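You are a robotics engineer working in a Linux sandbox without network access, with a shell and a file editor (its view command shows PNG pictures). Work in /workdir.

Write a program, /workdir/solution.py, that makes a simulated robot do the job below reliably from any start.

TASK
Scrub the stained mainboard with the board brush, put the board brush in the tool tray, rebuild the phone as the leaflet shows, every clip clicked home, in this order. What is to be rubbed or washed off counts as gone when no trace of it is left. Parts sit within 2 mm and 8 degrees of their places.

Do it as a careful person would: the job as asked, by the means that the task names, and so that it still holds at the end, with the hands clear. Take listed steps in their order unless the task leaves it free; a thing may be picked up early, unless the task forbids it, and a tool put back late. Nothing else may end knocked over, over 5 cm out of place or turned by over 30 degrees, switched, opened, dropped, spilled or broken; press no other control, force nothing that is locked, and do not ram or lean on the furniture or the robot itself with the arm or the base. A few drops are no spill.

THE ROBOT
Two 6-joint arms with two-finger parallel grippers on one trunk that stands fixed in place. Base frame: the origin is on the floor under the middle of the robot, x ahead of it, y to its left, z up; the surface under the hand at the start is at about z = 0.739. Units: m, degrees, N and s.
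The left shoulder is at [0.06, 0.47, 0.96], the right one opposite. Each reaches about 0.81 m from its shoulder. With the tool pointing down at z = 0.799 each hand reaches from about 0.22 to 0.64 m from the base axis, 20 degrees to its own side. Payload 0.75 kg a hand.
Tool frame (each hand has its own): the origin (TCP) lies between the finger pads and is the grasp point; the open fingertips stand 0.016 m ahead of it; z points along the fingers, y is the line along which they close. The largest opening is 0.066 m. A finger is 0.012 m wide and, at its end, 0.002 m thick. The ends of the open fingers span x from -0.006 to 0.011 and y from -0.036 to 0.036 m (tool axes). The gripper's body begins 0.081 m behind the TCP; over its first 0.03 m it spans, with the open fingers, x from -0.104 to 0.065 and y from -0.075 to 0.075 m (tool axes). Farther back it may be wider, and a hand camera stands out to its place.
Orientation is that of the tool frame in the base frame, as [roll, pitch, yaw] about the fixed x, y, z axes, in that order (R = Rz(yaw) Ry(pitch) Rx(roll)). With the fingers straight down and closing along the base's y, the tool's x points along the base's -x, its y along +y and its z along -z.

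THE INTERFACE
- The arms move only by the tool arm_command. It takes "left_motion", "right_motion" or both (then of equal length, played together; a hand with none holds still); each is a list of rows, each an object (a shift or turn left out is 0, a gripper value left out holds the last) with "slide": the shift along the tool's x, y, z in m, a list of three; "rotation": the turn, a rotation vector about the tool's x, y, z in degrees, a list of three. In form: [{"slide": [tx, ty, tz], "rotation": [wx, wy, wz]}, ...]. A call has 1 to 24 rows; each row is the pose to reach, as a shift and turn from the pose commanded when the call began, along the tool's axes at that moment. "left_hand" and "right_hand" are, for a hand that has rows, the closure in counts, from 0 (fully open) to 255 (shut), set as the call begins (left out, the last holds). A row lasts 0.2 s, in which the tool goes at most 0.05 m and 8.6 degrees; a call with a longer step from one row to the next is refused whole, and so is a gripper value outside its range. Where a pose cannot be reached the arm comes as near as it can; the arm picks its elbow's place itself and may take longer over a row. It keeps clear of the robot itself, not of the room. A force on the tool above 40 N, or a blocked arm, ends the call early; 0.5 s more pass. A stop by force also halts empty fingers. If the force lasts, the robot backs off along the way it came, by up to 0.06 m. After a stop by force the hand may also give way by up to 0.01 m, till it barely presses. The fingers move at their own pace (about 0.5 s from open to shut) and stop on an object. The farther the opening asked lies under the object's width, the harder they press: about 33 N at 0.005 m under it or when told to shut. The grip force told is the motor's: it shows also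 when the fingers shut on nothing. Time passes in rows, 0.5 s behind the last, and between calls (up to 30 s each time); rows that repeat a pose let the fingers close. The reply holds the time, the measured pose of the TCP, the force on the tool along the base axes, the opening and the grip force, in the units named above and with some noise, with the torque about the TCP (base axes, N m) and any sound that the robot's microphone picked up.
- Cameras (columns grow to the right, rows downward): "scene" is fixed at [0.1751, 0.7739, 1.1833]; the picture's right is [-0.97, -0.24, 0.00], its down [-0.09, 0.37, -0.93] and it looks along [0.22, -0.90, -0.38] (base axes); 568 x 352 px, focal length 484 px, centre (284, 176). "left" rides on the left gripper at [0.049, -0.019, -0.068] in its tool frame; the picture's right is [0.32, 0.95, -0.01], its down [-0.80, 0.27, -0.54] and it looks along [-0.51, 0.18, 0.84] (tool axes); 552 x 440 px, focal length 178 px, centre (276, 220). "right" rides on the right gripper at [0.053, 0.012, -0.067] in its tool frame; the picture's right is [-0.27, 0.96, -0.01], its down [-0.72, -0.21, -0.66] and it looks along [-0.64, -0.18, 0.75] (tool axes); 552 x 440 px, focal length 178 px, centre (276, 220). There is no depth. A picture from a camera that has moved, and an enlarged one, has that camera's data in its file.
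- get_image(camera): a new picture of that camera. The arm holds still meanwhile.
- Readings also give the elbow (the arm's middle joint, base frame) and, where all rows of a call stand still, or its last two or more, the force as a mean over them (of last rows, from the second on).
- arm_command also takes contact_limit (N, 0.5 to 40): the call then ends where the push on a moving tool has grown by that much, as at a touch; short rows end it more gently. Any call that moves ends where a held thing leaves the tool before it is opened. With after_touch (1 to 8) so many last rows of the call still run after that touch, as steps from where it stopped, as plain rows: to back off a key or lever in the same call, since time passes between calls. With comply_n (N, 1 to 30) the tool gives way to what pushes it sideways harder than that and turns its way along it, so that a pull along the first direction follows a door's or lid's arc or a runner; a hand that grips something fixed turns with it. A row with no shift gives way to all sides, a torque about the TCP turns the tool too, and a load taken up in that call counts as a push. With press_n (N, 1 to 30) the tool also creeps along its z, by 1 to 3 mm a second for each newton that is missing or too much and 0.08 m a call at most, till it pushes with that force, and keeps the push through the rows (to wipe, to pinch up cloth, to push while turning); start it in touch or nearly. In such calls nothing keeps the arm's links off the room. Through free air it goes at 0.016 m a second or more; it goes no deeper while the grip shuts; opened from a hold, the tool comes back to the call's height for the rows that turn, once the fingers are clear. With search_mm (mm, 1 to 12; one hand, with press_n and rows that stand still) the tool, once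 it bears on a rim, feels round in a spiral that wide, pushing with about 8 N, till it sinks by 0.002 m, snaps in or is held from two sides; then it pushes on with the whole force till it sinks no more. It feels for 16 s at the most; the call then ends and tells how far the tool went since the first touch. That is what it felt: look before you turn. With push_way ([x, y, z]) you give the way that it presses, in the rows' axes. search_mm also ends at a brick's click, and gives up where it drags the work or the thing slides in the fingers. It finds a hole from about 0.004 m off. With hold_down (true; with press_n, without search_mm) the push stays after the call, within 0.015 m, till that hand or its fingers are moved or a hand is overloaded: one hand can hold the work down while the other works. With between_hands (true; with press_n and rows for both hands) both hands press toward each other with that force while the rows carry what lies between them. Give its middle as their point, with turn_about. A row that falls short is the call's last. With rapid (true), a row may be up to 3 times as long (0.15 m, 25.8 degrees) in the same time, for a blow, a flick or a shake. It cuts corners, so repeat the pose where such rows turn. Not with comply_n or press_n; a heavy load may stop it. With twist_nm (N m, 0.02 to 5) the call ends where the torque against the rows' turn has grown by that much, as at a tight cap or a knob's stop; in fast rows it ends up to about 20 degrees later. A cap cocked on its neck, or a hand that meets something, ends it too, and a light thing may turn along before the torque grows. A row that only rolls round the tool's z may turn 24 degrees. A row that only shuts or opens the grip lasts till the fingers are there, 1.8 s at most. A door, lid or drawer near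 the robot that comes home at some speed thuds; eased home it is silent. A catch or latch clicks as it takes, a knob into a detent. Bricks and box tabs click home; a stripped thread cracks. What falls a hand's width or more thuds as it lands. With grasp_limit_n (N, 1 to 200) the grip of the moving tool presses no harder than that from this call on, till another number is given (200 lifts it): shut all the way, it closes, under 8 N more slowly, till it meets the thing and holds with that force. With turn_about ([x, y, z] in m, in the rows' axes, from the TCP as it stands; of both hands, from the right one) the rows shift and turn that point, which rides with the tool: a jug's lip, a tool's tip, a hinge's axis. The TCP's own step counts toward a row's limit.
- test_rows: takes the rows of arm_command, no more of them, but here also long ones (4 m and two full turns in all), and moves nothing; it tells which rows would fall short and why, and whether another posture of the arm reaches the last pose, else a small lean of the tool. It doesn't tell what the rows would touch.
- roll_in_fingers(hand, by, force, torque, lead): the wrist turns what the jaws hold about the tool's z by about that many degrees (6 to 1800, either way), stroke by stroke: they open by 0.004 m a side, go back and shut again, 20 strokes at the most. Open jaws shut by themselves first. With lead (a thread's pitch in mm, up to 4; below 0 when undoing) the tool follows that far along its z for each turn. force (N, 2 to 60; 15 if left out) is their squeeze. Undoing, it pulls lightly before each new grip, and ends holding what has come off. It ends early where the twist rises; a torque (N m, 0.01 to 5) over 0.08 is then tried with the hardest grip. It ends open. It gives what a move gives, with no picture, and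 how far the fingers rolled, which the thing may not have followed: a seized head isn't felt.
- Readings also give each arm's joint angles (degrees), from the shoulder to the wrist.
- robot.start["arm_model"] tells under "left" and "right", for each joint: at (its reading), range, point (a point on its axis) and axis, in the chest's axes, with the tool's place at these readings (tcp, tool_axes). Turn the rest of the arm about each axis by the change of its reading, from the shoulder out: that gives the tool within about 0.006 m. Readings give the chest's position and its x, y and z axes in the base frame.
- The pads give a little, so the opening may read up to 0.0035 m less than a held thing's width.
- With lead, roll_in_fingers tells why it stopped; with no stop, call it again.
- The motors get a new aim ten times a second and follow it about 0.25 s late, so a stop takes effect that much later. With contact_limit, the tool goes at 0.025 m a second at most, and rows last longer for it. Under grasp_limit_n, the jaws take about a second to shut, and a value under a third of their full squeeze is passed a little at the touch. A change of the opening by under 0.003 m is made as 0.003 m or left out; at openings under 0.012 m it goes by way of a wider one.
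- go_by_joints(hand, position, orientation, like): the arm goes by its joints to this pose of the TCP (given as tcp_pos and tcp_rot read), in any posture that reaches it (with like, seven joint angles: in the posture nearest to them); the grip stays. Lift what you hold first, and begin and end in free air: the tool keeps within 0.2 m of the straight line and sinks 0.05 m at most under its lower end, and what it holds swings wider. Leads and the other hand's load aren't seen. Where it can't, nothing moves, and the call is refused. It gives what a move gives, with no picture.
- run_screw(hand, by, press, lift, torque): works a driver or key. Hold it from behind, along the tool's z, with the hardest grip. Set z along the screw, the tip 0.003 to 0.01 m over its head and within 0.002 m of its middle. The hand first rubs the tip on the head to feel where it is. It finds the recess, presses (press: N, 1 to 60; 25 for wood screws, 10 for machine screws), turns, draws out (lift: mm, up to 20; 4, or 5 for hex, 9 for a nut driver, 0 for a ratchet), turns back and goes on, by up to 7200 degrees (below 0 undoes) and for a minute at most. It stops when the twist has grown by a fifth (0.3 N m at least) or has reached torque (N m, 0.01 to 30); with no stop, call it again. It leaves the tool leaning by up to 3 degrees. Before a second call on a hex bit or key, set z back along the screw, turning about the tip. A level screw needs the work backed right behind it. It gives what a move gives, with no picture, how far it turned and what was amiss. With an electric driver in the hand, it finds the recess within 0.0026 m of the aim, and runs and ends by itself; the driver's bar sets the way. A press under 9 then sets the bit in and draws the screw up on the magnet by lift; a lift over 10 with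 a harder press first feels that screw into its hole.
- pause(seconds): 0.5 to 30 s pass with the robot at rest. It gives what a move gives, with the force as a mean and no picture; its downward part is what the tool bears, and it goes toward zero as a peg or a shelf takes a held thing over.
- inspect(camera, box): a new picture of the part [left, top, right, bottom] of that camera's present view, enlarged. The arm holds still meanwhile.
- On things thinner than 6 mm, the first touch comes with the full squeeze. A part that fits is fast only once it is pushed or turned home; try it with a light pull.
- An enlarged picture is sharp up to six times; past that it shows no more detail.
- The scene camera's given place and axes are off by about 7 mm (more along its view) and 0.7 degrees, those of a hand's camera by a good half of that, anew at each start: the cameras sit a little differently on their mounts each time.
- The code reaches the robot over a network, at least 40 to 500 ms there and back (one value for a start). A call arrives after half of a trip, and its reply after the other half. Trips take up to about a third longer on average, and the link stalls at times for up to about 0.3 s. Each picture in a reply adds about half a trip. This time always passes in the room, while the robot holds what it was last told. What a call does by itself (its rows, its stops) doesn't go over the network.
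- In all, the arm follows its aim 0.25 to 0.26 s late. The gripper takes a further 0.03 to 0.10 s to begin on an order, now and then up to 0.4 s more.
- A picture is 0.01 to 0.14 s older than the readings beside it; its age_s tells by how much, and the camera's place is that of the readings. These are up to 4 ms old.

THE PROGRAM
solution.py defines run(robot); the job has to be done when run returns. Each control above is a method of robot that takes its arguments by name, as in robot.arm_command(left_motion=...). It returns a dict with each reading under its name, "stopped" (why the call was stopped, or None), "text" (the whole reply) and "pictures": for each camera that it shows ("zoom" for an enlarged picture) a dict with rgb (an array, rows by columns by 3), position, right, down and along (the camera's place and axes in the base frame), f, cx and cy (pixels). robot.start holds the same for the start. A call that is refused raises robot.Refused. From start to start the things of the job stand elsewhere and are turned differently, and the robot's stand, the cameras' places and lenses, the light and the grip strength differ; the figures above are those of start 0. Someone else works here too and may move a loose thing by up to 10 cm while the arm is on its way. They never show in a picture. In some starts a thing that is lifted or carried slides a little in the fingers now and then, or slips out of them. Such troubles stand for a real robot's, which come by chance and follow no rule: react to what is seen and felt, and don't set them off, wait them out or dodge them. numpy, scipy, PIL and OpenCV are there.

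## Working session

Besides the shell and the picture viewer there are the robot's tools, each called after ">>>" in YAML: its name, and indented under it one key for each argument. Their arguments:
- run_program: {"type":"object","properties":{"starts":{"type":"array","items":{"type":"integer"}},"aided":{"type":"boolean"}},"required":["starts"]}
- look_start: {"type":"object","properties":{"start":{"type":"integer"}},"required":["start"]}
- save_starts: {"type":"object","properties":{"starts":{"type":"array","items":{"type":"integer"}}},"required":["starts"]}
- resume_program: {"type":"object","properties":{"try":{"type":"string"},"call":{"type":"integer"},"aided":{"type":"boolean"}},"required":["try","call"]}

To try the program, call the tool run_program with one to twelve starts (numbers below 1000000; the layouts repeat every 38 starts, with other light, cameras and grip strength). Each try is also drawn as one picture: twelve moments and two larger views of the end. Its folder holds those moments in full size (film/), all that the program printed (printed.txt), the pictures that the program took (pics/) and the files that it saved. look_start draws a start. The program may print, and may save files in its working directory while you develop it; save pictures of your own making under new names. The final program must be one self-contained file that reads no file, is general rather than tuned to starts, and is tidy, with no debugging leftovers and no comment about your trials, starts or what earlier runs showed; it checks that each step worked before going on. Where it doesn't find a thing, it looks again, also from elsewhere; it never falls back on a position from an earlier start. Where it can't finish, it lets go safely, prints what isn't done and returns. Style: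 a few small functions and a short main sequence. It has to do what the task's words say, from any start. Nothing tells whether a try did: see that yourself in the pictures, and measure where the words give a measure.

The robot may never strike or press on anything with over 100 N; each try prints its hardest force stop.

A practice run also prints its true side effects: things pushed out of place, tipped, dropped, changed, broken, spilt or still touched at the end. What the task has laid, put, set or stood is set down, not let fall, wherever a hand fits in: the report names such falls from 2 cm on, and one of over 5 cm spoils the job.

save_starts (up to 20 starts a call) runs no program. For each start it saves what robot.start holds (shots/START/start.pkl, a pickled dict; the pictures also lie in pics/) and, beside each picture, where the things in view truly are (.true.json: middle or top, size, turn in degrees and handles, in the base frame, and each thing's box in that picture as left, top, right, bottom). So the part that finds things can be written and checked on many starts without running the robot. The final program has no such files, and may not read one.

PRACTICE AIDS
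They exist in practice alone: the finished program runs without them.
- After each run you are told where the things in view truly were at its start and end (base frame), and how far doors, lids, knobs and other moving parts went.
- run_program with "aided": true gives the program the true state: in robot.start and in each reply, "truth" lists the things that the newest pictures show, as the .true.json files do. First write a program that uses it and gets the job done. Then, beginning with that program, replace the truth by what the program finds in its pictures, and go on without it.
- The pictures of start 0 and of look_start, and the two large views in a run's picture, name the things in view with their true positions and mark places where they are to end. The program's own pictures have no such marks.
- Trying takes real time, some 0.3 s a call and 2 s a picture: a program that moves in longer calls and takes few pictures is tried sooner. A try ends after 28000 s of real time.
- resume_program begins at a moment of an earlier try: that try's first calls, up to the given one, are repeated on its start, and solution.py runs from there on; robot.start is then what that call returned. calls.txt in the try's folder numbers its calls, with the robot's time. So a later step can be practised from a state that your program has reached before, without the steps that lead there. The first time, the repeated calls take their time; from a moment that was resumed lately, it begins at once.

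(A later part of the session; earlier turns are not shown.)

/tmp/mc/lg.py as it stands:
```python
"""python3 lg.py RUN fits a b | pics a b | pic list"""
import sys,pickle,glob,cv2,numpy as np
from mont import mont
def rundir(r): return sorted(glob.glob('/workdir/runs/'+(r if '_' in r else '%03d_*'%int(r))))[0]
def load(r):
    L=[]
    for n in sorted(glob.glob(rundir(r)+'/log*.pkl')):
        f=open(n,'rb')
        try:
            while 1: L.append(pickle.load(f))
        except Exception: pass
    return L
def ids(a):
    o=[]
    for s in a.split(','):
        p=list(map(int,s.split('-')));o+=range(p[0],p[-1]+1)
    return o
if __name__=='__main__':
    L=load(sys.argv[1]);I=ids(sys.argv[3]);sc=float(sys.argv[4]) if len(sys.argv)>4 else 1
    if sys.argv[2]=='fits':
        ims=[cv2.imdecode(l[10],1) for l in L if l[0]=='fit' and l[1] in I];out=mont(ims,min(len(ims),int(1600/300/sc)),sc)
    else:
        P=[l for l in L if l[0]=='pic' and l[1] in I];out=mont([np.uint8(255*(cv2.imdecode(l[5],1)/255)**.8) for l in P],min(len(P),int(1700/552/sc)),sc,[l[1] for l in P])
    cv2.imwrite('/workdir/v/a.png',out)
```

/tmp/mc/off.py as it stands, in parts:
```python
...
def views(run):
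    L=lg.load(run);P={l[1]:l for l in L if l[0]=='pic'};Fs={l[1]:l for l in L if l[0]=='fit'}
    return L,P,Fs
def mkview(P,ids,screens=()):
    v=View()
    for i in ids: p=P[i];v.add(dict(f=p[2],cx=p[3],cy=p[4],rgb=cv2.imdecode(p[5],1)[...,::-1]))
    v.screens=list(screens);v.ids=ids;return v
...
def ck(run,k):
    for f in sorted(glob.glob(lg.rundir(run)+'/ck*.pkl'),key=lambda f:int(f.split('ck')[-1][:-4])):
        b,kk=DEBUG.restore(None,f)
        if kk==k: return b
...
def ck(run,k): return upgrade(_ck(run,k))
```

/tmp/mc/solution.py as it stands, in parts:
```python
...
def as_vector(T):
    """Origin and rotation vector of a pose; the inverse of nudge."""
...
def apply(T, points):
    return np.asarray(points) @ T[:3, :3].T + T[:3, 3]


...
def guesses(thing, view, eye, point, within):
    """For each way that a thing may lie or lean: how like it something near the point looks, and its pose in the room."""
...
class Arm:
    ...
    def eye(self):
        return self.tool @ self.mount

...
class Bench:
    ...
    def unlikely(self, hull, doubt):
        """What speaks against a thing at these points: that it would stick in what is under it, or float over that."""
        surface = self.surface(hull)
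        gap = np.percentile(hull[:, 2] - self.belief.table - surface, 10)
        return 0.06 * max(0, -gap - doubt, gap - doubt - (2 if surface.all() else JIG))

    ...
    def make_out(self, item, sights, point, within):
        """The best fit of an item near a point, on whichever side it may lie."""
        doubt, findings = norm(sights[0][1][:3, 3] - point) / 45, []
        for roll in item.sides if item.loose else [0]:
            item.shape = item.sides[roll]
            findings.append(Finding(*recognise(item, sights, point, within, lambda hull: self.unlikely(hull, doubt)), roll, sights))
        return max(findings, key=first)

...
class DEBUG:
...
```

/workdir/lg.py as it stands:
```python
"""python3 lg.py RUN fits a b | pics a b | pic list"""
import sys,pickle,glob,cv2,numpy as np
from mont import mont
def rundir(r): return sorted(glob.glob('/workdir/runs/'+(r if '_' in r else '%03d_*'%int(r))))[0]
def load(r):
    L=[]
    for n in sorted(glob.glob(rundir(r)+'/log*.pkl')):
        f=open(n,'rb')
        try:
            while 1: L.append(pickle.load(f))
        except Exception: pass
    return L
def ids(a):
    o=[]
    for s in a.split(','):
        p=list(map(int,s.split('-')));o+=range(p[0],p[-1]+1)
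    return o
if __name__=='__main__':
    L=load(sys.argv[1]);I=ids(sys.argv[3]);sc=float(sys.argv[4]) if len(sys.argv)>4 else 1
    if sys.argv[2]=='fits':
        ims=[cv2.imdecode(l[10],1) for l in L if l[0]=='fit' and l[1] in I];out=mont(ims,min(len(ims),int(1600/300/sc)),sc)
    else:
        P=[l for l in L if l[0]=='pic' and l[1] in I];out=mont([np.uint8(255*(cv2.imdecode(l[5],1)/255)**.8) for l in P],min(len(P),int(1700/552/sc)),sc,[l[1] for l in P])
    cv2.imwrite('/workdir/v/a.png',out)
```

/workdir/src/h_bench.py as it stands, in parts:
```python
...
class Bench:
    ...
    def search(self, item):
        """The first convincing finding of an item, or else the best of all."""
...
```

```bash
cd /workdir && cat src/c_vision.py
```

```text
# ------------------------------------------------------------------ seeing

SHORT = 25      # the radius up to which a thing can come to rest on its edge


def camera_pose(picture):
    T = pose(np.array(picture["position"]) * 1000)
    T[:3, :3] = Rotation.from_matrix(np.stack([picture[axis] for axis in ("right", "down", "along")], 1)).as_matrix()
    return T


class View:
    """Pictures that one camera took without moving. Points are in the camera's axes."""

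    def __init__(self):
        self.pictures, self.screens = [], []

    def add(self, picture):
        image = cv2.GaussianBlur(np.float32(picture["rgb"]), (0, 0), 0.7) + 12
        self.pictures.append((picture["f"], np.array([picture["cx"], picture["cy"]]) - 0.5, image))
        self.pictures.sort(key=lambda p: -p[0])

    def screen_off(self, bodies, keep=False):
        """Leave out what lies behind these convex bodies."""
        self.screens = self.screens if keep else []
        for corners in bodies:
            corners = np.c_[corners[:, :2], corners[:, 2].clip(3)]
            hull = corners[cv2.convexHull(np.float32(corners[:, :2] / corners[:, 2:]), returnPoints=False)[:, 0]]
            self.screens.append(unit(np.cross(np.roll(hull, -1, 0), hull)))

    def flattened(self, plane, half, cell):
        """A view with just a square of a plane in it, as an eye far over it would see that; and this eye's pose."""
        image, shown = top_view(self, plane, half, cell)
        view, far = View(), 1e4
        view.pictures = [(far / cell, np.full(2, (len(image) - 1) / 2), np.where(shown[..., None], image, np.nan)[::-1].copy())]
        return view, plane @ pose(far * Z, 180 * X)

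    def clear(self, points, margin=0.5):
        free = points[:, 2] > 10
        for normals in self.screens:
            free &= (points @ normals.T).max(1) > margin
        return free

    def sample(self, points):
        """The colours at rows of points, each row from the sharpest picture that holds it, and its focal length."""
        rays = points[..., :2] / np.maximum(points[..., 2:], 1)
        colours, focal = np.full(points.shape, 12, np.float32), np.zeros(len(points))
        for f, centre, image in self.pictures:
            pixels = np.float32(rays * f + centre)
            inside = (focal == 0) & ((pixels > 1) & (pixels < np.array(image.shape[1::-1]) - 2)).all((1, 2))
            if inside.any():
                colours[inside], focal[inside] = cv2.remap(image, pixels[inside], None, cv2.INTER_LINEAR), f
        return colours, focal


class Edges:
    """How well the pictures show each edge point of a shape, at steps across the edge."""

    def __init__(self, view, edges, T, reach, step):
        points, ways, change = (part[view.clear(apply(T, edges[0]))] for part in edges)
        seen, along = apply(T, points), ways @ T[:3, :3].T
        across = unit(np.cross(seen, along))
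        self.step, self.offsets = step, step * np.arange(-round(reach / step), round(reach / step) + 1)
        line = seen[:, None] + across[:, None] * self.offsets[:, None]
        colours, focal = view.sample(np.concatenate([line + s * along[:, None] for s in (-.3, 0, .3)], 1))
        ok = focal > 0
        colours = colours[ok].reshape(-1, 3, len(self.offsets), 3).mean(1)
        slope = 3 * gaussian_filter1d(colours, 1.2, axis=1, order=1, mode="nearest")
        self.pixel = seen[ok, 2] / focal[ok]
        contrast = slope / colours * np.maximum(1, self.pixel / step)[:, None, None]
        expected = np.nan_to_num(change[ok])[:, None]
        fitting = np.where(norm(expected, axis=2) > 0.5, (1.5 * (unit(contrast) * unit(expected)).sum(2) + .3).clip(0, 1), 1)
        power = (contrast ** 2).sum(2)
        self.score, self.strength = fitting * power / (power + 0.2 ** 2), fitting * norm(slope, axis=2)
        self.weight = np.where(norm(change[ok], axis=1) < 0.3, 0.3, 1)
        self.points, across = points[ok], across[ok] @ T[:3, :3]
        self.slopes = np.c_[across, np.radians(np.cross(self.points, across))]

    def nearest(self, spread):
        """The offset of the likeliest edge at each point, and its score."""
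        m, rows = self.strength, np.arange(len(self.strength))
        peak = np.pad((m[:, 1:-1] > m[:, :-2]) & (m[:, 1:-1] >= m[:, 2:]), ((0, 0), (1, 1)))
        merit = peak * self.score * np.sqrt(m) * np.exp(-0.5 * (self.offsets / spread) ** 2)
        k = merit.argmax(1).clip(1, len(self.offsets) - 2)
        a, b, c = m[rows, k - 1], m[rows, k], m[rows, k + 1]
        return (self.offsets[k] + self.step * (0.5 * (a - c) / (a - 2 * b + c - 1e-9)).clip(-1, 1),
                (peak * self.score)[rows, k])

    def best_move(self, covariance):
        """A random search, within the prior, for the small motion that puts most points on edges."""
        random, root = np.random.default_rng(0), np.linalg.cholesky(covariance)
        some = np.arange(0, len(self.score), len(self.score) // 300 + 1)
        slopes = self.slopes[some] @ root / self.step
        typical = np.sqrt((slopes ** 2).sum(1).mean())
        best = np.zeros((1, 6))
        for spread in (1.3, 0.6, 0.3, 0.15):
            score = gaussian_filter1d(self.score[some], max(0.5, typical * spread / 5), axis=1) * self.weight[some, None]
            tries = np.r_[best, best[np.arange(1200) % len(best)] + spread * random.normal(size=(1200, 6))]
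            k = (tries @ slopes.T + len(self.offsets) / 2).astype(int).clip(0, len(self.offsets) - 1)
            merit = score[np.arange(len(some)), k].mean(1) - 0.002 * (tries ** 2).sum(1)
            best = tries[np.argsort(-merit)[:12]]
        return root @ best[0]


def refine(view, shape, T, prior, move, search, due):
    """Improve the motion from T to a shape in a view, first searching within a covariance.

    Gives the share of the edges found, of no fewer than are due, the motion, its information matrix
    and a narrower covariance to search.
    """
    start = T @ nudge(move)
    visible = shape.edges(inv(start)[:3, 3])
    edges = Edges(view, visible, start, 1, 1)
    if len(edges.pixel) < 12:
        return 0.0, move, np.zeros((6, 6)), None
    fine = max(0.12, np.percentile(edges.pixel, 25))
    spread = edges.slopes.T @ edges.slopes / len(edges.slopes)
    doubt = np.sqrt(np.trace(spread @ search))
    edges = Edges(view, visible, start, 3.5 * doubt + 3 * fine, max(fine, doubt / 12))
    if len(edges.pixel):
        move = as_vector(nudge(move) @ nudge(edges.best_move(search)))
    for reach in (max(6 * fine, doubt / 2), 5 * fine, 4 * fine, 3.5 * fine):
        edges = Edges(view, visible, T @ nudge(move), reach + fine, max(0.7 * fine, reach / 10))
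        offset, score = edges.nearest(reach / 1.5)
        noise = np.hypot(0.07, 0.3 * edges.pixel) * np.sqrt(5 / shape.step)
        step = np.zeros(6)
        for _ in range(4):
            found = score / (1 + ((offset - edges.slopes @ step) / (reach / 2)) ** 2) ** 2
            weighted = edges.slopes.T * (found * edges.weight / noise ** 2)
            step = np.linalg.solve(weighted @ edges.slopes + prior, weighted @ offset - prior @ move)
        move = as_vector(nudge(move) @ nudge(step))
    narrower = inv(prior + spread / (doubt / 4.5) ** 2) if doubt > 0.6 else None
    return found @ edges.weight / max(edges.weight.sum(), due, 10), move, weighted @ edges.slopes, narrower


def fit(view, shape, T, covariance, hint=None):
    """Match a shape near the pose T, or near a hinted pose that tells its bearing and turn."""
    prior, search, best = inv(covariance), covariance, (-1, np.zeros(6))
    if hint is not None:
        ray, told = unit(inv(T)[:3, :3] @ hint[:3, 3]), np.diag([0, 0, 0, 0, 0, 0.1])
        told[:3, :3] = (np.eye(3) - np.outer(ray, ray)) / shape.step ** 2
        search = inv(prior + told)
        best = -1, search @ told @ as_vector(inv(T) @ hint)
    due = 0
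    if shape.radius < SHORT:
        edges = shape.edges(inv(T)[:3, 3])
        due = max(0.9 * Edges(view, edges, T, 1, 1).weight.sum(), 0.3 * len(edges[0]))
    while search is not None:
        *result, search = refine(view, shape, T, prior, best[1], search, due)
        best = max(best, result, key=first)
    quality, move, information = best
    surprise = np.sqrt(move @ prior @ move)
    return quality * np.interp(surprise, [3 if due else 6, 7.5], [1, 0]), move, information


def top_view(view, plane, half, cell):
    """A square of a plane as seen from straight above, and where the pictures show it."""
    steps = np.arange(-round(half / cell), round(half / cell)) * cell
    steps = (steps[:, None] + cell * np.array([.25, .75])).ravel()
    points = np.float32(plane[:3, 3] + steps[:, None] * plane[:3, 0] + steps[:, None, None] * plane[:3, 1])
    rays = points[..., :2] / np.maximum(points[..., 2:], 1)
    image, shown = np.ones(points.shape, np.float32), np.zeros(points.shape[:2], bool)
    for f, centre, picture in view.pictures[::-1]:
        pixels = np.float32(rays * f + centre)
        layer = cv2.remap(picture, pixels, None, cv2.INTER_LINEAR, borderValue=np.nan)
        inside = np.isfinite(layer[..., 0])
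        if (inside & shown).any():
            layer *= image[inside & shown].mean(0) / layer[inside & shown].mean(0)
        image[inside], shown = layer[inside], shown | inside
    shown &= view.clear(points.reshape(-1, 3), 2).reshape(shown.shape)
    image, shown = (cv2.resize(np.float32(a), None, fx=.5, fy=.5, interpolation=cv2.INTER_AREA) for a in (image, shown))
    return image, cv2.erode(shown, np.ones((5, 5))) > 0.9


def features(image):
    """Per pixel: the direction of the edge there, and its signed steps in brightness and in two colour differences."""
    mix = np.float32([[.58, 1.4, -.8], [.58, 0, 1.6], [.58, -1.4, -.8]])
    tone = np.log(cv2.GaussianBlur(image, (0, 0), 0.6)) @ mix
    gx, gy = cv2.Sobel(tone, -1, 1, 0) / 4, cv2.Sobel(tone, -1, 0, 1) / 4
    scale = 1 / np.sqrt((gx ** 2 + gy ** 2).sum(2, keepdims=True) + 0.3 ** 2)
    gx, gy = gx * scale, gy * scale
    return np.dstack([(gx ** 2 - gy ** 2).sum(2), 2 * (gx * gy).sum(2), gx, gy])


class Survey:
    """Searches a square of a plane for shapes that lie flat in it."""

    def __init__(self, view, plane, half, cell, shade=None):
        self.plane, self.cell = plane, cell
        self.image, self.shown = top_view(view, plane, half, cell)
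        self.size = cv2.getOptimalDFTSize(len(self.image))
        ground = np.median(np.r_[self.image[self.shown], [[100] * 3]], 0)
        self.background = shade * ground if shade else min(TRAY_WHITE, 1.3 * ground.mean())
        seen = features(self.image) * self.shown[..., None]
        self.spectra = [self.spectrum(a) for a in (seen, (seen ** 2).sum(2), np.float32(self.shown))]

    @classmethod
    def near(cls, view, plane, shape, within, shade=None):
        """A survey just large enough to find a shape within so many mm of the plane's origin."""
        return cls(view, plane, shape.radius + 5 * shape.step + within, shape.step, shade)

    def spectrum(self, a):
        return fft.rfft2(a, (self.size, self.size), axes=(0, 1))

    def find(self, shape, yaws, count=1, attitude=np.eye(4)):
        """The best places of a shape, as (likeness, pose before the camera)."""
        drawing = shape.drawing(self.cell, self.background, attitude)
        n, best, turn = len(drawing), -1, 0
        span = len(self.image) - n + 1
        for yaw in yaws:
            turned = cv2.warpAffine(drawing, cv2.getRotationMatrix2D(((n - 1) / 2,) * 2, -float(yaw), 1), (n, n),
                                    borderMode=cv2.BORDER_REPLICATE)
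            model, area = features(turned[..., :3]), cv2.dilate(turned[..., 3], np.ones((7, 7)))
            power = (model ** 2).sum(2)
            products = [a * self.spectrum(b).conj() for a, b in zip(self.spectra, (model, area, power))]
            common, seen, shown = (fft.irfft2(p, (self.size, self.size))[:span, :span]
                                   for p in (products[0].sum(2), *products[1:]))
            likeness = 2 * common / (seen + np.maximum(shown, 0.7 * power.sum()))
            best, turn = np.maximum(best, likeness), np.where(likeness > best, yaw, turn)
        places = []
        for _ in range(count):
            row, column = np.unravel_index(best.argmax(), best.shape)
            x, y = (np.array([column, row]) + (1 - span) / 2) * self.cell
            T = pose([x, y, 0], turn[row, column] * Z) @ attitude
            places.append((best[row, column], self.plane @ T @ pose(-shape.face * Z)))
            best = np.where(np.hypot(*(np.indices(best.shape).T - [row, column]).T) < n / 4, -1, best)
        return places

    def spots(self, count):
        """Places, as poses before the camera, where something small stands out from even ground."""
        def around(image, ring):
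            return np.array([np.roll(image, np.round(shift / self.cell).astype(int), (0, 1)) for shift in ring])
        tone = np.log(self.image)
        ring = around(tone, disc(24)[::2])
        ground = np.median(ring, 0)
        inner, outer = (norm(a - ground, axis=3).clip(0, 0.6) for a in (around(tone, [*disc(3)[2::8], *disc(7)[::4]]), ring))
        rough, line = np.sort(outer, 0)[:12].mean(0), np.minimum(outer[:8], outer[8:]).max(0)
        merit = np.float32((inner.mean(0) - 2 * rough - line / 2) * around(self.shown, disc(20)[::4]).all(0))
        peaks = np.argwhere((merit == cv2.dilate(merit, np.ones((9, 9)))) & (merit > 0.08))
        peaks = peaks[np.argsort(-merit[tuple(peaks.T)])[:count]]
        return [self.plane @ pose([x, y, 0]) for y, x in (peaks + (1 - len(merit)) / 2) * self.cell]


def facing(point, eye):
    """The plane through a point that lies square to an eye's view of it."""
    ray = unit(eye[:3, 3] - point)
    return pose(point, np.degrees(np.arccos(ray[2])) * unit(np.cross(Z, ray)))


def guesses(thing, view, eye, point, within):
    """For each way that a thing may lie or lean: how like it something near the point looks, and its pose in the room."""
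    shape, lies = thing.shape, thing.lies()
    slopes = [650 / shape.radius * axis for axis in (X, -X, Y, -Y) if thing.loose and SHORT < shape.radius < 60]
    flat, square_on = (Survey.near(view, inv(eye) @ plane, shape, within) for plane in (pose(point), facing(point, eye)))
    shades = (None, 2.4) if shape.colours[1].min() > np.log(WHITE) else (None,)     # bright metal darkens on a slope
    sloping = [Survey.near(view, inv(eye) @ pose(point, slope), shape, within, shade) for slope, shade in product(slopes, shades)]
    found = [(flat if tilt(attitude) % 180 == 0 else square_on).find(shape, yaws, 1, attitude)[0] for attitude, yaws in lies]
    return [(likeness, eye @ T) for likeness, T in found + [survey.find(shape, lies[0][1])[0] for survey in sloping]]


def resemblance(shape, sights, T):
    """How like a shape at the pose T some sights look. A bare underside may outshine the ground."""
    likeness = []
    for view, eye in sights:
        plane = facing(apply(T, shape.face * Z), eye)
        surveys = [Survey.near(view, inv(eye) @ plane, shape, 1.5, shade) for shade in (None, 0.6)[:1 + (tilt(T) > 120)]]
        likeness.append(max(survey.find(shape, [0], 1, spin(as_vector(inv(plane) @ T)[3:]))[0][0] for survey in surveys))
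    return np.mean(likeness)


def size_noise(T, share):
    """The covariance of a pose before the camera that comes of misjudging a thing's size by this share."""
    ray = np.r_[share * inv(T)[:3, 3], 0, 0, 0]
    return np.outer(ray, ray)


def triangulate(shape, sights, T, depth, doubt):
    """Fit a shape near the pose T in several sights. Gives the share of its edges found, and its pose."""
    ray = np.r_[depth * unit((inv(T) @ sights[0][1])[:3, 3]), 0, 0, 0]
    P, qualities = np.diag(doubt) ** 2, []
    for view, eye in 2 * sights:
        P = P + (0.4 if len(sights) < 4 else 0.7) ** 2 * np.eye(6) + np.outer(ray, ray) * (len(qualities) < 2)
        S = P + size_noise(inv(eye) @ T, 0.016) + 0.3 ** 2 * np.eye(6)
        quality, move, information = fit(view, shape, inv(eye) @ T, S)
        T, P = T @ nudge(P @ np.linalg.solve(S, move)), P - P @ information @ inv(np.eye(6) + S @ information) @ P
        qualities.append(quality)
    return np.prod(qualities[len(sights):]) ** (1 / len(sights)), T


def off_colour(shape, sights, T):
    """How far the colours that some sights show on a shape at the pose T are from its own."""
    points, misses = np.concatenate(np.linspace(shape.hull, shape.hull.mean(0), 5)[1:]), [[0]]
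    for view, eye in sights:
        seen = apply(inv(eye) @ T, points)
        labels, sides, _ = shape.cast((inv(T) @ eye)[:3, 3], points)
        colours, focal = view.sample(seen[:, None])
        own = shape.colours[labels]
        miss, vivid = np.log(colours[:, 0]) - own, np.ptp(own, axis=1)
        light, hue = abs(miss.mean(1) + 0.3 * sides) - 0.7 - vivid / 2, np.ptp(miss, axis=1) - 0.3 - vivid / 2
        misses.append(np.nan_to_num(np.maximum(light, hue).clip(0, 0.5))[(labels > 0) & (focal > 0) & view.clear(seen)])
    return np.median(np.concatenate(misses))


def recognise(thing, sights, point, within, unlikely):
    """A score for the pose near the point that explains pairs of sights best, and that pose.

    A sight is a view and its eye; the function unlikely tells what else speaks against a pose.
    """
    def judge(likeness, order, T, depth):
        quality, T = triangulate(shape, order, T, depth, np.r_[.7, .7, .7, [10, 10, 6] / (1 + thing.roughness[3:])])
        DEBUG.guess(thing, likeness, quality, T)
        if shape.radius < SHORT:
            edge_on = np.mean([max(0, 1 - 2 * abs(unit((inv(T) @ eye)[:3, 3])[2])) for _, eye in sights])
            likeness = (0.7 * resemblance(shape, sights, T) + 0.3 * quality - thing.small * off_colour(shape, sights, T)
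                        - 0.5 * thing.thin * edge_on + 0.1 * (tilt(T) < 20))
        return likeness + quality - unlikely(apply(T, shape.hull)), T

    def evidence(result):
        score, T = result
        shown, usual = (len(shape.edges(eye)[0]) for eye in ((inv(T) @ sights[0][1])[:3, 3], np.array([20, 30, 150])))
        return score - 0.3 * max(0, 1 - shown / usual)

    shape, found = thing.shape, []
    for k in range(0, len(sights), 2):
        eyes = np.array([eye[:3, 3] for _, eye in sights[k:k + 2]])
        for pair in zip(*(guesses(thing, *sight, point, within) for sight in sights[k:k + 2])):
            rays = [apply(T, shape.face * Z) for _, T in pair] - eyes
            stretch, gap = np.linalg.lstsq(rays.T * [1, -1], eyes[1] - eyes[0], rcond=None)[:2]
            cross = gap.sum() < 2.5 ** 2 and abs(stretch - 1).max() < 0.25
            found += [(likeness, [sights[i ^ (k + n)] for i in range(len(sights))], pose(cross * (stretch[n] - 1) * rays[n]) @ T,
                       3.5 if cross else 8) for n, (likeness, T) in enumerate(pair)]
    found.sort(key=lambda guess: (round(tilt(guess[2])) % 180 > 0, -guess[0]))
    best = max((judge(*guess) for guess in found[:1 + 4 * len(sights)]), key=evidence)
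    turns = [yaw * Z for yaw in range(0, 90, 15) if thing.fold == 4]
    turns += [12 * way * axis for axis in (X, Y) for way in (-1, 1) if shape.radius < SHORT and 15 < tilt(best[1]) < 165]
    for turn in turns:
        best = max(best, judge(0, sights, best[1] @ spin(turn), 2), key=first)
    return best


def changes(before, after, plane, half, radius):
    """Points of a square of a plane at which two sights of it differ by something of this radius, the plainest first."""
    (then, shown_then), (now, shown) = (top_view(view, inv(eye) @ plane, half, 1) for view, eye in (before, after))
    then, now, near = np.log(then), np.log(now), np.ones((3, 3))
    now -= np.median((now - then)[shown & shown_then], 0)
    change = np.max([np.maximum(a - cv2.dilate(b, near), cv2.erode(b, near) - a) for a, b in ((now, then), (then, now))], (0, 3))
    merit = cv2.GaussianBlur((change.clip(0.08, 0.4) - 0.08) * (shown & shown_then), (0, 0), radius / 2.5)
    peaks = np.argwhere((merit == cv2.dilate(merit, np.ones(2 * [int(2 * radius)]))) & (merit > 0.01))
    DEBUG.changes(then, now, change, merit, peaks)
    return [apply(plane, [x, y, 0]) for y, x in peaks[np.argsort(-merit[tuple(peaks.T)])] + (1 - len(merit)) / 2]


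class Clutter:
    """Where two sights show edges around a thing, which the fingers had better keep away from."""
    CELL = 0.8

    def __init__(self, thing, sights):
        plane, maps = pose([*thing.middle[:2], thing.foot + 6]), []
        for view, eye in sights:
            view.screen_off([apply(inv(eye) @ thing.pose, thing.shape.hull)], keep=True)
            image, shown = top_view(view, inv(eye) @ plane, thing.shape.radius + 28, self.CELL)
            maps.append((features(image)[..., 2:] ** 2).sum(2) ** 2 * shown)
        self.frame, self.map = inv(plane) @ thing.pose, cv2.GaussianBlur(np.mean(maps, 0), (0, 0), 2)

    def __call__(self, points):
        cells = (apply(self.frame, points) / self.CELL + len(self.map) / 2).astype(int).clip(0, len(self.map) - 1)
        return self.map[cells[:, 1], cells[:, 0]].mean()


class Thing:
    """Something whose pose is tracked: in the room, or in the tool's axes while a hand holds it.

    fold tells in how many turns about its z it looks the same, roughness how far off its shape can make it seem,
    loose whether it may lie on another face, seen where it last was before a camera,
    and landmark whether it is known well enough to tell of the arms' errors.
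    """
    roughness, loose, seen, landmark = np.zeros(6), False, None, True

    def __init__(self, name, shape, fold=1):
        self.name, self.shape, self.fold, self.pose, self.hand, self.slot = name, shape, fold, None, None, None

    @property
    def place(self):
        return self.hand.tool @ self.pose if self.hand else self.pose

    @property
    def middle(self):
        return apply(self.place, self.shape.face * Z)

    @property
    def foot(self):
        return apply(self.place, self.shape.hull)[:, 2].min()

    def lies(self, coarse=1):
        """Attitudes and turns to search it in: upright; if it is loose, upside down; if also short, all between."""
        step, size = coarse * np.clip(130 / self.shape.radius, 3, 15), self.shape.radius if self.loose else np.inf
        return ([(spin(lean * X), np.arange(0, 360 / self.fold, step)) for lean in (0, 180)[:1 + (size < 50)]]
                + [(spin(lean * X) @ spin(side * Z), np.arange(0, 360, step)) for lean in (28, 55, 90, 125, 152)
                   for side in np.arange(0, 360 / self.fold, 45 if self.fold == 4 else 90) if size < SHORT])


class Belief:
    """A Kalman filter over the arms' errors, the height of the table and the poses of things."""
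    # per arm: six joint offsets, three bends under weight, a shift of the shoulder and the camera's seat
    ARM_DOUBT = np.array([.7, 1.5, 2, 2.5, 2.5, 2, .7, 1.2, .4, 2, 2, 2, 2.7, 2.7, 5.5, .35, .35, .35])
    ARM_DRIFT = np.array([0, 0, 0, .04, .04, .04, 0, 0, 0, .25, .25, .25, 0, 0, 0, 0, 0, 0])
    READING = np.diag([.1, .1, .1, .04, .04, .04]) ** 2

    def __init__(self, table):
        self.state, self.covariance, self.things = np.array([table], float), np.array([[12.0 ** 2]]), []

    @property
    def table(self):
        return self.state[0]

    def reserve(self, count):
        self.state, self.covariance = np.pad(self.state, (0, count)), np.pad(self.covariance, (0, count))
        return np.arange(len(self.state))[-count:]

    def loosen(self, slot, doubt):
        """Add doubt to some of the state: to each of its entries, or along the columns of a matrix."""
        root = np.diag(doubt) if np.ndim(doubt) == 1 else doubt
        self.covariance[np.ix_(slot, slot)] += root @ root.T

    def put(self, thing, T, doubt, hand=None):
        """Start a thing afresh. The doubt of a landmark's height counts from the table."""
        if thing.slot is None:
            thing.slot = self.reserve(6)
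            self.things.append(thing)
        thing.pose, thing.hand, P = T, hand, self.covariance
        P[thing.slot], P[:, thing.slot] = 0, 0
        if thing.landmark and hand is None:
            P[thing.slot[:3]] = np.outer(T[2, :3], P[0])
            P[:, thing.slot[:3]] = np.outer(P[:, 0], T[2, :3])
        self.loosen(thing.slot, doubt)

    def expect(self, arm, thing):
        """The thing's pose before the arm's camera, how that depends on the state, and its covariance."""
        T = inv(arm.mount if thing.hand is arm else arm.eye) @ thing.pose
        H = np.zeros((6, len(self.state)))
        H[:, thing.slot], H[:, arm.slot[12:]] = np.eye(6), -adjoint(inv(T))
        noise = 1e-2 * self.READING
        if thing.hand is not arm:
            from_tool = adjoint(inv(arm.mount @ T))
            H[:, arm.slot[:12]] = -from_tool @ arm.sensitivity()
            noise = from_tool @ self.READING @ from_tool.T
        H[:, arm.slot] *= thing.landmark
        noise = noise + np.diag(thing.roughness) ** 2 + size_noise(T, 0.001 + 0.28 / thing.shape.radius)
        return T, H, H @ self.covariance @ H.T + noise

    def observe(self, arm, view, thing, least=0.35, hints=(None,)):
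        """Match a thing in a view and learn from it if it is there. Gives the share of its edges found, or 0."""
        T, H, S = self.expect(arm, thing)
        quality, move, information = max((fit(view, thing.shape, T, S, hint) for hint in hints), key=first)
        DEBUG.fit(arm, view, thing, T, S, move, quality, np.sqrt(move @ inv(S) @ move))
        if quality < least:
            return 0
        thing.seen = T @ nudge(move)
        self.update(H, S, move, information)
        return quality

    def feel(self, thing, higher):
        """Learn from a touch of the fingertips that a thing lies so much higher than it was thought to."""
        H, height = np.zeros((1, len(self.state))), thing.pose[2, 3] + higher
        H[0, thing.slot[:3]] = thing.pose[2, :3]
        self.update(H, H @ self.covariance @ H.T + 0.25 ** 2, [higher], np.array([[1e4]]))
        thing.pose[2, 3] = height

    def update(self, H, S, move, information):
        PH = self.covariance @ H.T
        change, gain = PH @ np.linalg.solve(S, move), PH @ information @ inv(np.eye(len(S)) + S @ information) @ PH.T
        self.covariance -= gain
        self.covariance = (self.covariance + self.covariance.T) / 2 + np.diag(0.02 * change) ** 2
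        self.state += change
        for thing in self.things:
            thing.pose = thing.pose @ nudge(change[thing.slot])
```

```bash
cd /workdir && timeout 60 python3 t106.py 051_start474:260,265; cat t106.py; cat off.py | head -80; grep -h "flat battery h280" runs/04[6-9]_*/log.txt runs/051*/log.txt | awk '{print $8}' | sort -n | tr '\n' ' '
```

```text
# t106.py run:id ... the raw pictures of inspections
from off import *
out=[]
for a in sys.argv[1:]:
    r,ids=a.split(':');L,P,F=views(r)
    for k in map(int,ids.split(',')):
        for v in F[k][3]:
            im=cv2.resize(cv2.imdecode(P[v[0]][5],1),(400,319),interpolation=cv2.INTER_AREA);cv2.putText(im,str(k),(2,12),0,.45,(0,255,255));out.append(im)
out+=[0*out[0]]*(-len(out)%4)
cv2.imwrite('v/a.png',np.vstack([np.hstack(out[i:i+4]) for i in range(0,len(out),4)]))
"""offline helpers: rebuild views from a run's log"""
from solution import *
import lg,sys
def views(run):
    L=lg.load(run);P={l[1]:l for l in L if l[0]=='pic'};Fs={l[1]:l for l in L if l[0]=='fit'}
    return L,P,Fs
def mkview(P,ids,screens=()):
    v=View()
    for i in ids: p=P[i];v.add(dict(f=p[2],cx=p[3],cy=p[4],rgb=cv2.imdecode(p[5],1)[...,::-1]))
    v.screens=list(screens);v.ids=ids;return v
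import glob
def bench(run):
    """the bench after the survey, with its scans' pictures, and the truth"""
    L,P,Fs=views(run);sc=[l for l in L if l[0]=='scans'][0]
    b=DEBUG.restore(None,sorted(glob.glob(lg.rundir(run)+'/ck*.pkl'),key=lambda f:int(f.split('ck')[-1][:-4]))[0])[0]
    return b,P,sc[1],sc[2]
def eye_of(b,p):
    A=[a for a in b.arms if a.side==p[6]][0];return A.pose_at(p[7])@A.mount
def true_pose(b,truth,n):
    def tp(t): return pose(np.r_[(t.get('centre') or t['top'])[:2],t['foot_top_z'][0] if 'foot_top_z' in t else t['top'][2]-.004]*1000,t['yaw']*Z)
    return level(b.phone.pose)@inv(tp(truth['phone frame']))@tp(truth[n])
def ck(run,k):
    for f in sorted(glob.glob(lg.rundir(run)+'/ck*.pkl'),key=lambda f:int(f.split('ck')[-1][:-4])):
        b,kk=DEBUG.restore(None,f)
        if kk==k: return b
def upgrade(b):
    for a in b.arms:
        if hasattr(a,'fence'): a.work_y=a.fence+420
    if isinstance(b.fitted,list): b.fitted={'all':b.fitted[len(FRAME):]}
    for p,n in zip(b.parts,phone_parts()): p.grips=n.grips
    return b
_ck=ck
def ck(run,k): return upgrade(_ck(run,k))
score score score score score score score score score score score score score score score score score score score score score score score score score score score score score score score score score score score score score score score score score score score score score score score score score score score score score score score score score score score score score score score score score score score score score score score score score score score score score score score score score score score score score score score score score score score score score score score score score score score score score score score score score score score score score score score score score score score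 score score score score score score score score score score score score score score score score score score score score score score score score score score score score score score score score 
```

View /workdir/v/a.png

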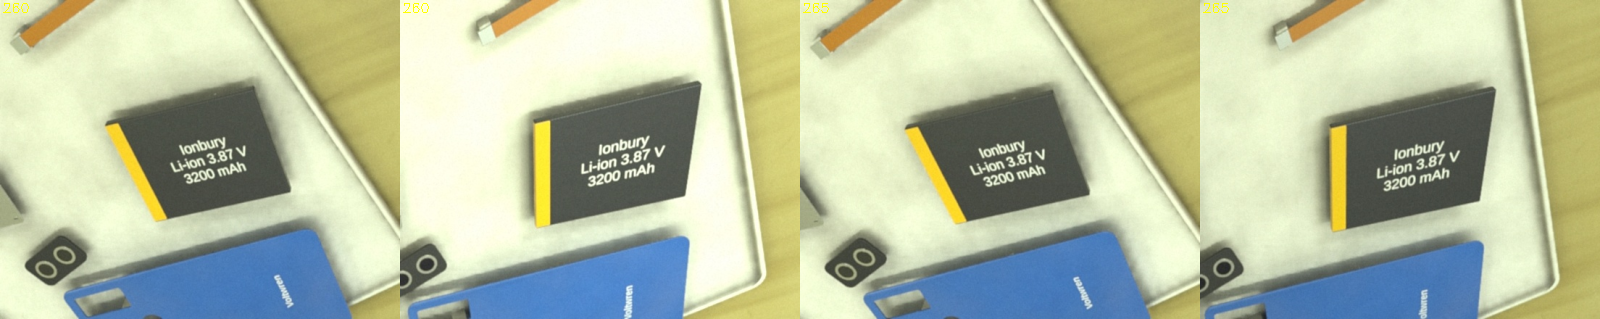

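```bash
cd /workdir && sed -n '/def inspected/,/^    @/p;/def guess/,/^    @/p' src/z_debug.py; cat > t110.py <<'E'
from off import *
import re
rows=[]
for f in glob.glob('runs/04[3-9]_*/log.txt')+glob.glob('runs/051*/log.txt'):
    for l in open(f):
        m=re.search(r'INSPECT (\d+) (.*) h(\d+) score (\S+) like \d+ \[(.*?)\].*true \[(.*?)\]\s+(\d+)',l)
        if m:
            try:
                p=np.array(m[5].split(),float);t=np.array(m[6].split(),float)
            except: continue
            if norm(p[:2]-t[:2])<16 and m[3]=='280' and int(m[7])==0: rows.append((m[2],float(m[4]),f[5:17],m[1]))
for n in sorted({r[0] for r in rows}):
    s=sorted(r[1:] for r in rows if r[0]==n);print(n,len(s),'median',s[len(s)//2][0],[(a,b[9:]) for a,b,c in s[:7]])
E
timeout 100 python3 t110.py
```

```text
    def guess(c, thing, likeness, qualities, T):
        c.guesses = getattr(c, 'guesses', [])[-20:] + [(round(float(likeness), 2), np.array(qualities), round(tilt(T)), T[:3, 3])]

    @classmethod
    def inspected(c, bench, item, point, height, found):
        c.n += 1; t = c.truth.get(item.name); score, T, roll, sights = found; item.shape = item.sides[roll]
        c.say('INSPECT', c.n, item.name + (' roll %d' % roll if roll else ''), 'h%d' % height, 'score %.2f' % score, 'like', len(sights), np.round(T[:3, 3] - bench.belief.table * Z, 1), 'off %.0f' % norm((T[:3, 3] - point)[:2]), 'tilt %.0f yaw %.0f' % (tilt(T), heading(T[:, 0])),
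              *(('true', np.round(np.array(t['centre'][:2]) * 1000), t['tilt'], t['yaw']) if t else ()))
        im = [draw_fit(v, item.shape, inv(e) @ T, None, 150, '%d %s %.2f' % (c.n, item.name[:12], score)) for v, e in sights]
        im += [0 * im[0]] * (4 - len(im)); im = np.vstack([np.hstack(im[:2]), np.hstack(im[2:])])
        c.keep('fit', c.n, item.name, [v.ids for v, e in sights], [v.screens for v, e in sights], [e for v, e in sights], point, T, score, 0, cv2.imencode('.png', im)[1], bench.arm.side, bench.arm.q, 'inspect', t, c.truth.get('phone frame'), bench.phone.pose, bench.belief.table)

    @classmethod
back cover 62 median 1.58 [(0.68, '308'), (1.29, '316'), (1.36, '308'), (1.41, '164'), (1.49, '278'), (1.49, '385'), (1.49, '468')]
board brush 76 median 1.42 [(1.17, '167'), (1.17, '340'), (1.19, '436'), (1.27, '416'), (1.31, '198'), (1.32, '154'), (1.32, '161')]
board shield 66 median 1.42 [(1.07, '436'), (1.08, '436'), (1.22, '337'), (1.29, '424'), (1.3, '158'), (1.3, '304'), (1.3, '384')]
camera bezel 57 median 1.93 [(1.84, '384'), (1.85, '337'), (1.86, '278'), (1.86, '442'), (1.86, '491'), (1.87, '164'), (1.89, '436')]
charging board 68 median 1.44 [(1.05, '402'), (1.16, '491'), (1.22, '488'), (1.24, '158'), (1.24, '424'), (1.27, '410'), (1.27, '486')]
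coin motor 73 median 1.28 [(0.89, '402'), (1.0, '478'), (1.14, '159'), (1.14, '490'), (1.15, '311'), (1.16, '384'), (1.16, '493')]
earpiece 73 median 1.88 [(1.24, '402'), (1.29, '478'), (1.63, '385'), (1.64, '490'), (1.67, '304'), (1.71, '432'), (1.79, '309')]
fingerprint sensor 62 median 1.35 [(1.03, '402'), (1.08, '383'), (1.17, '488'), (1.23, '198'), (1.24, '384'), (1.27, '160'), (1.27, '180')]
flat battery 80 median 1.47 [(0.63, '270'), (0.63, '468'), (0.64, '295'), (0.64, '436'), (0.65, '308'), (0.65, '410'), (0.65, '474')]
link ribbon 66 median 1.52 [(1.42, '426'), (1.42, '442'), (1.43, '491'), (1.44, '493'), (1.45, '178'), (1.45, '304'), (1.45, '420')]
loudspeaker 66 median 1.9 [(1.55, '478'), (1.65, '402'), (1.67, '491'), (1.76, '316'), (1.77, '333'), (1.81, '384'), (1.81, '468')]
main camera 66 median 1.54 [(0.93, '402'), (1.26, '478'), (1.35, '488'), (1.4, '486'), (1.41, '333'), (1.42, '493'), (1.43, '429')]
selfie camera 73 median 1.65 [(1.14, '385'), (1.22, '432'), (1.22, '468'), (1.24, '202'), (1.27, '278'), (1.33, '392'), (1.34, '424')]
stained mainboard 78 median 1.34 [(1.11, '311'), (1.11, '424'), (1.12, '311'), (1.12, '311'), (1.13, '311'), (1.15, '158'), (1.25, '161')]
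wide camera 55 median 1.64 [(1.22, '420'), (1.42, '154'), (1.47, '311'), (1.52, '445'), (1.53, '387'), (1.54, '159'), (1.55, '432')]
```

```bash
cd /workdir && for s in 270 468 295 436 308 410; do grep -h "INSPECT.*flat battery" runs/04*_start$s/log.txt runs/051_start$s/log.txt 2>/dev/null| head -4 | tr -s ' ' | cut -c1-150; echo; done; cat > t111.py <<'E'
from off import *
import solution
r,k=sys.argv[1].split(':');k=int(k)
L,P,F=views(r);f=F[k]
b=ck(r,3);item=[p for p in b.parts if p.name==f[2]][0]
sights=[(mkview(P,i,s),e) for i,s,e in zip(f[3],f[4],f[5])]
_fit=solution.fit
def fit2(view,shape,T,S,hint=None):
    q,m,i=_fit(view,shape,T,S,hint);print('   fit q %.2f'%q,np.round(m,1),'surprise %.1f'%np.sqrt(m@inv(S)@m));return q,m,i
solution.fit=fit2
_tri=solution.triangulate
def tri(shape,sights,T,depth,doubt):
    print(' start',np.round(as_vector(T)-b.belief.table*np.eye(6)[2],1),depth);q,T=_tri(shape,sights,T,depth,doubt);print(' end',q,np.round(as_vector(T)-b.belief.table*np.eye(6)[2],1),'unlikely',b.unlikely(apply(T,shape.hull),8));return q,T
solution.triangulate=tri
x=b.make_out(item,sights,f[6],21);print(x.score,DEBUG.guesses[-2:],as_vector(b.phone.pose))
E
timeout 100 python3 t111.py 051_start474:260
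```

```text
[1989 2680s] INSPECT 273 flat battery h280 score 0.63 like 2 [ 575.8 -198.1 15.4] off 1 tilt 5 yaw 105 true [ 583. -198.] 0 105.0
[1998 2694s] INSPECT 274 flat battery h280 score 0.64 like 2 [260.6 339.3 1. ] off 25 tilt 5 yaw -87 true [ 583. -198.] 0 105.0
[2004 2704s] INSPECT 275 flat battery h280 score 0.61 like 2 [ 281.6 -106.3 -0.4] off 9 tilt 5 yaw 93 true [ 583. -198.] 0 105.0
[2010 2715s] INSPECT 276 flat battery h280 score 0.52 like 2 [265.6 269.2 -3. ] off 26 tilt 2 yaw -87 true [ 583. -198.] 0 105.0

[2099 2680s] INSPECT 281 flat battery h280 score 0.63 like 2 [ 576. -250. 12.2] off 4 tilt 2 yaw -101 true [ 576. -243.] 0 -100.0
[2105 2691s] INSPECT 282 flat battery h280 score 0.59 like 2 [320. 72.3 0.4] off 15 tilt 1 yaw -93 true [ 576. -243.] 0 -100.0
[2114 2705s] INSPECT 283 flat battery h280 score 0.29 like 2 [318.1 132.1 -4.8] off 34 tilt 12 yaw 86 true [ 576. -243.] 0 -100.0
[2120 2714s] INSPECT 284 flat battery h280 score 0.43 like 2 [306.6 -48.5 -9.1] off 28 tilt 4 yaw 175 true [ 576. -243.] 0 -100.0

[2017 2608s] INSPECT 287 flat battery h280 score 0.64 like 2 [ 576.6 -281.4 12. ] off 5 tilt 3 yaw -88 true [ 578. -282.] 0 -89.0
[2023 2618s] INSPECT 288 flat battery h280 score 0.77 like 2 [ 394.8 -170.6 13.2] off 4 tilt 2 yaw 179 true [ 578. -282.] 0 -89.0
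[2029 2628s] INSPECT 289 flat battery h280 score 0.55 like 2 [ 290.9 -256.4 -4.3] off 10 tilt 1 yaw -88 true [ 578. -282.] 0 -89.0
[2035 2638s] INSPECT 290 flat battery h280 score 0.43 like 2 [277.5 -63.1 4.5] off 30 tilt 27 yaw 180 true [ 578. -282.] 0 -89.0

[2176 3199s] INSPECT 289 flat battery h280 score 0.64 like 2 [ 634.1 -254.9 15.9] off 6 tilt 6 yaw 113 true [ 632. -259.] 0 113.0
[2182 3208s] INSPECT 290 flat battery h280 score 0.75 like 2 [ 432.1 -459.2 4.9] off 14 tilt 19 yaw -151 true [ 632. -259.] 0 113.0
[2188 3217s] INSPECT 291 flat battery h280 score 0.79 like 2 [ 430.3 -462.9 4.9] off 24 tilt 3 yaw -148 true [ 632. -259.] 0 113.0
[2194 3229s] INSPECT 292 flat battery h280 score 0.75 like 2 [ 710. -205.3 17.7] off 3 tilt 1 yaw -153 true [ 632. -259.] 0 113.0

[2021 2836s] INSPECT 319 flat battery h280 score 0.65 like 2 [ 575.2 -196.5 14.2] off 6 tilt 4 yaw 105 true [ 583. -198.] 0 105.0
[2027 2847s] INSPECT 320 flat battery h280 score 0.48 like 2 [ 283.5 -157.1 -0.9] off 25 tilt 2 yaw -87 true [ 583. -198.] 0 105.0
[2033 2857s] INSPECT 321 flat battery h280 score 0.49 like 2 [ 284.3 -145.3 -4.1] off 10 tilt 3 yaw -87 true [ 583. -198.] 0 105.0
[2042 2871s] INSPECT 322 flat battery h280 score 0.49 like 2 [247.6 227.6 14.4] off 24 tilt 34 yaw 178 true [ 583. -198.] 0 105.0

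[1451 1855s] INSPECT 228 flat battery h280 score 0.65 like 2 [ 574. -142.9 8.4] off 3 tilt 5 yaw 100 true [ 574. -146.] 0 100.0
[1457 1865s] INSPECT 229 flat battery h280 score 0.48 like 2 [ 284.5 -159.3 -3.3] off 22 tilt 5 yaw 102 true [ 574. -146.] 0 100.0
[1463 1874s] INSPECT 230 flat battery h280 score 0.81 like 2 [ 656.7 -127.3 7.8] off 2 tilt 1 yaw 10 true [ 574. -146.] 0 100.0
[1470 1884s] INSPECT 231 flat battery h91 score 0.76 like 2 [ 651.2 -132.4 14.5] off 8 tilt 4 yaw 8 true [ 574. -146.] 0 100.0

 start [ 633.7 -255.6   15.6   -0.     0.   114. ] 3.5
   fit q 0.74 [ 2.1  3.   3.6 -3.8 -3.6  1.3] surprise 1.7
   fit q 0.00 [-0.7 -0.3  2.3 -2.   6.3 -2.9] surprise 12.1
   fit q 0.00 [-1.   0.3 -1.6  0.2 -5.2  2.5] surprise 10.0
   fit q 0.00 [-0.3 -0.4  1.6 -0.8  5.2 -2.5] surprise 10.3
 end 0.0 [ 633.  -255.4   16.7   -4.8   -5.1  112.8] unlikely 0.0
 start [ 635.2 -255.1   16.5    0.    -0.   114. ] 3.5
   fit q 0.69 [-0.5  3.6  3.4 -5.2  3.7 -2.5] surprise 2.3
   fit q 0.00 [ 1.5  2.4  2.   1.5 -6.4  3.1] surprise 12.4
   fit q 0.00 [-1.   0.4  3.2 -1.4  4.2 -2.1] surprise 8.6
   fit q 0.00 [ 1.2  2.3  2.9  1.4 -4.8  2.3] surprise 9.8
 end 0.0 [ 632.5 -255.2   15.7   -1.2   -5.1  114.2] unlikely 0.0
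0.6454977989196777 [(0.65, array(0.), 6, array([ 632.99, -255.45,  752.61])), (0.63, array(0.), 4, array([ 632.53, -255.22,  751.57]))] [ 525.06  -63.96  755.9     0.     -0.03 -116.13]
```

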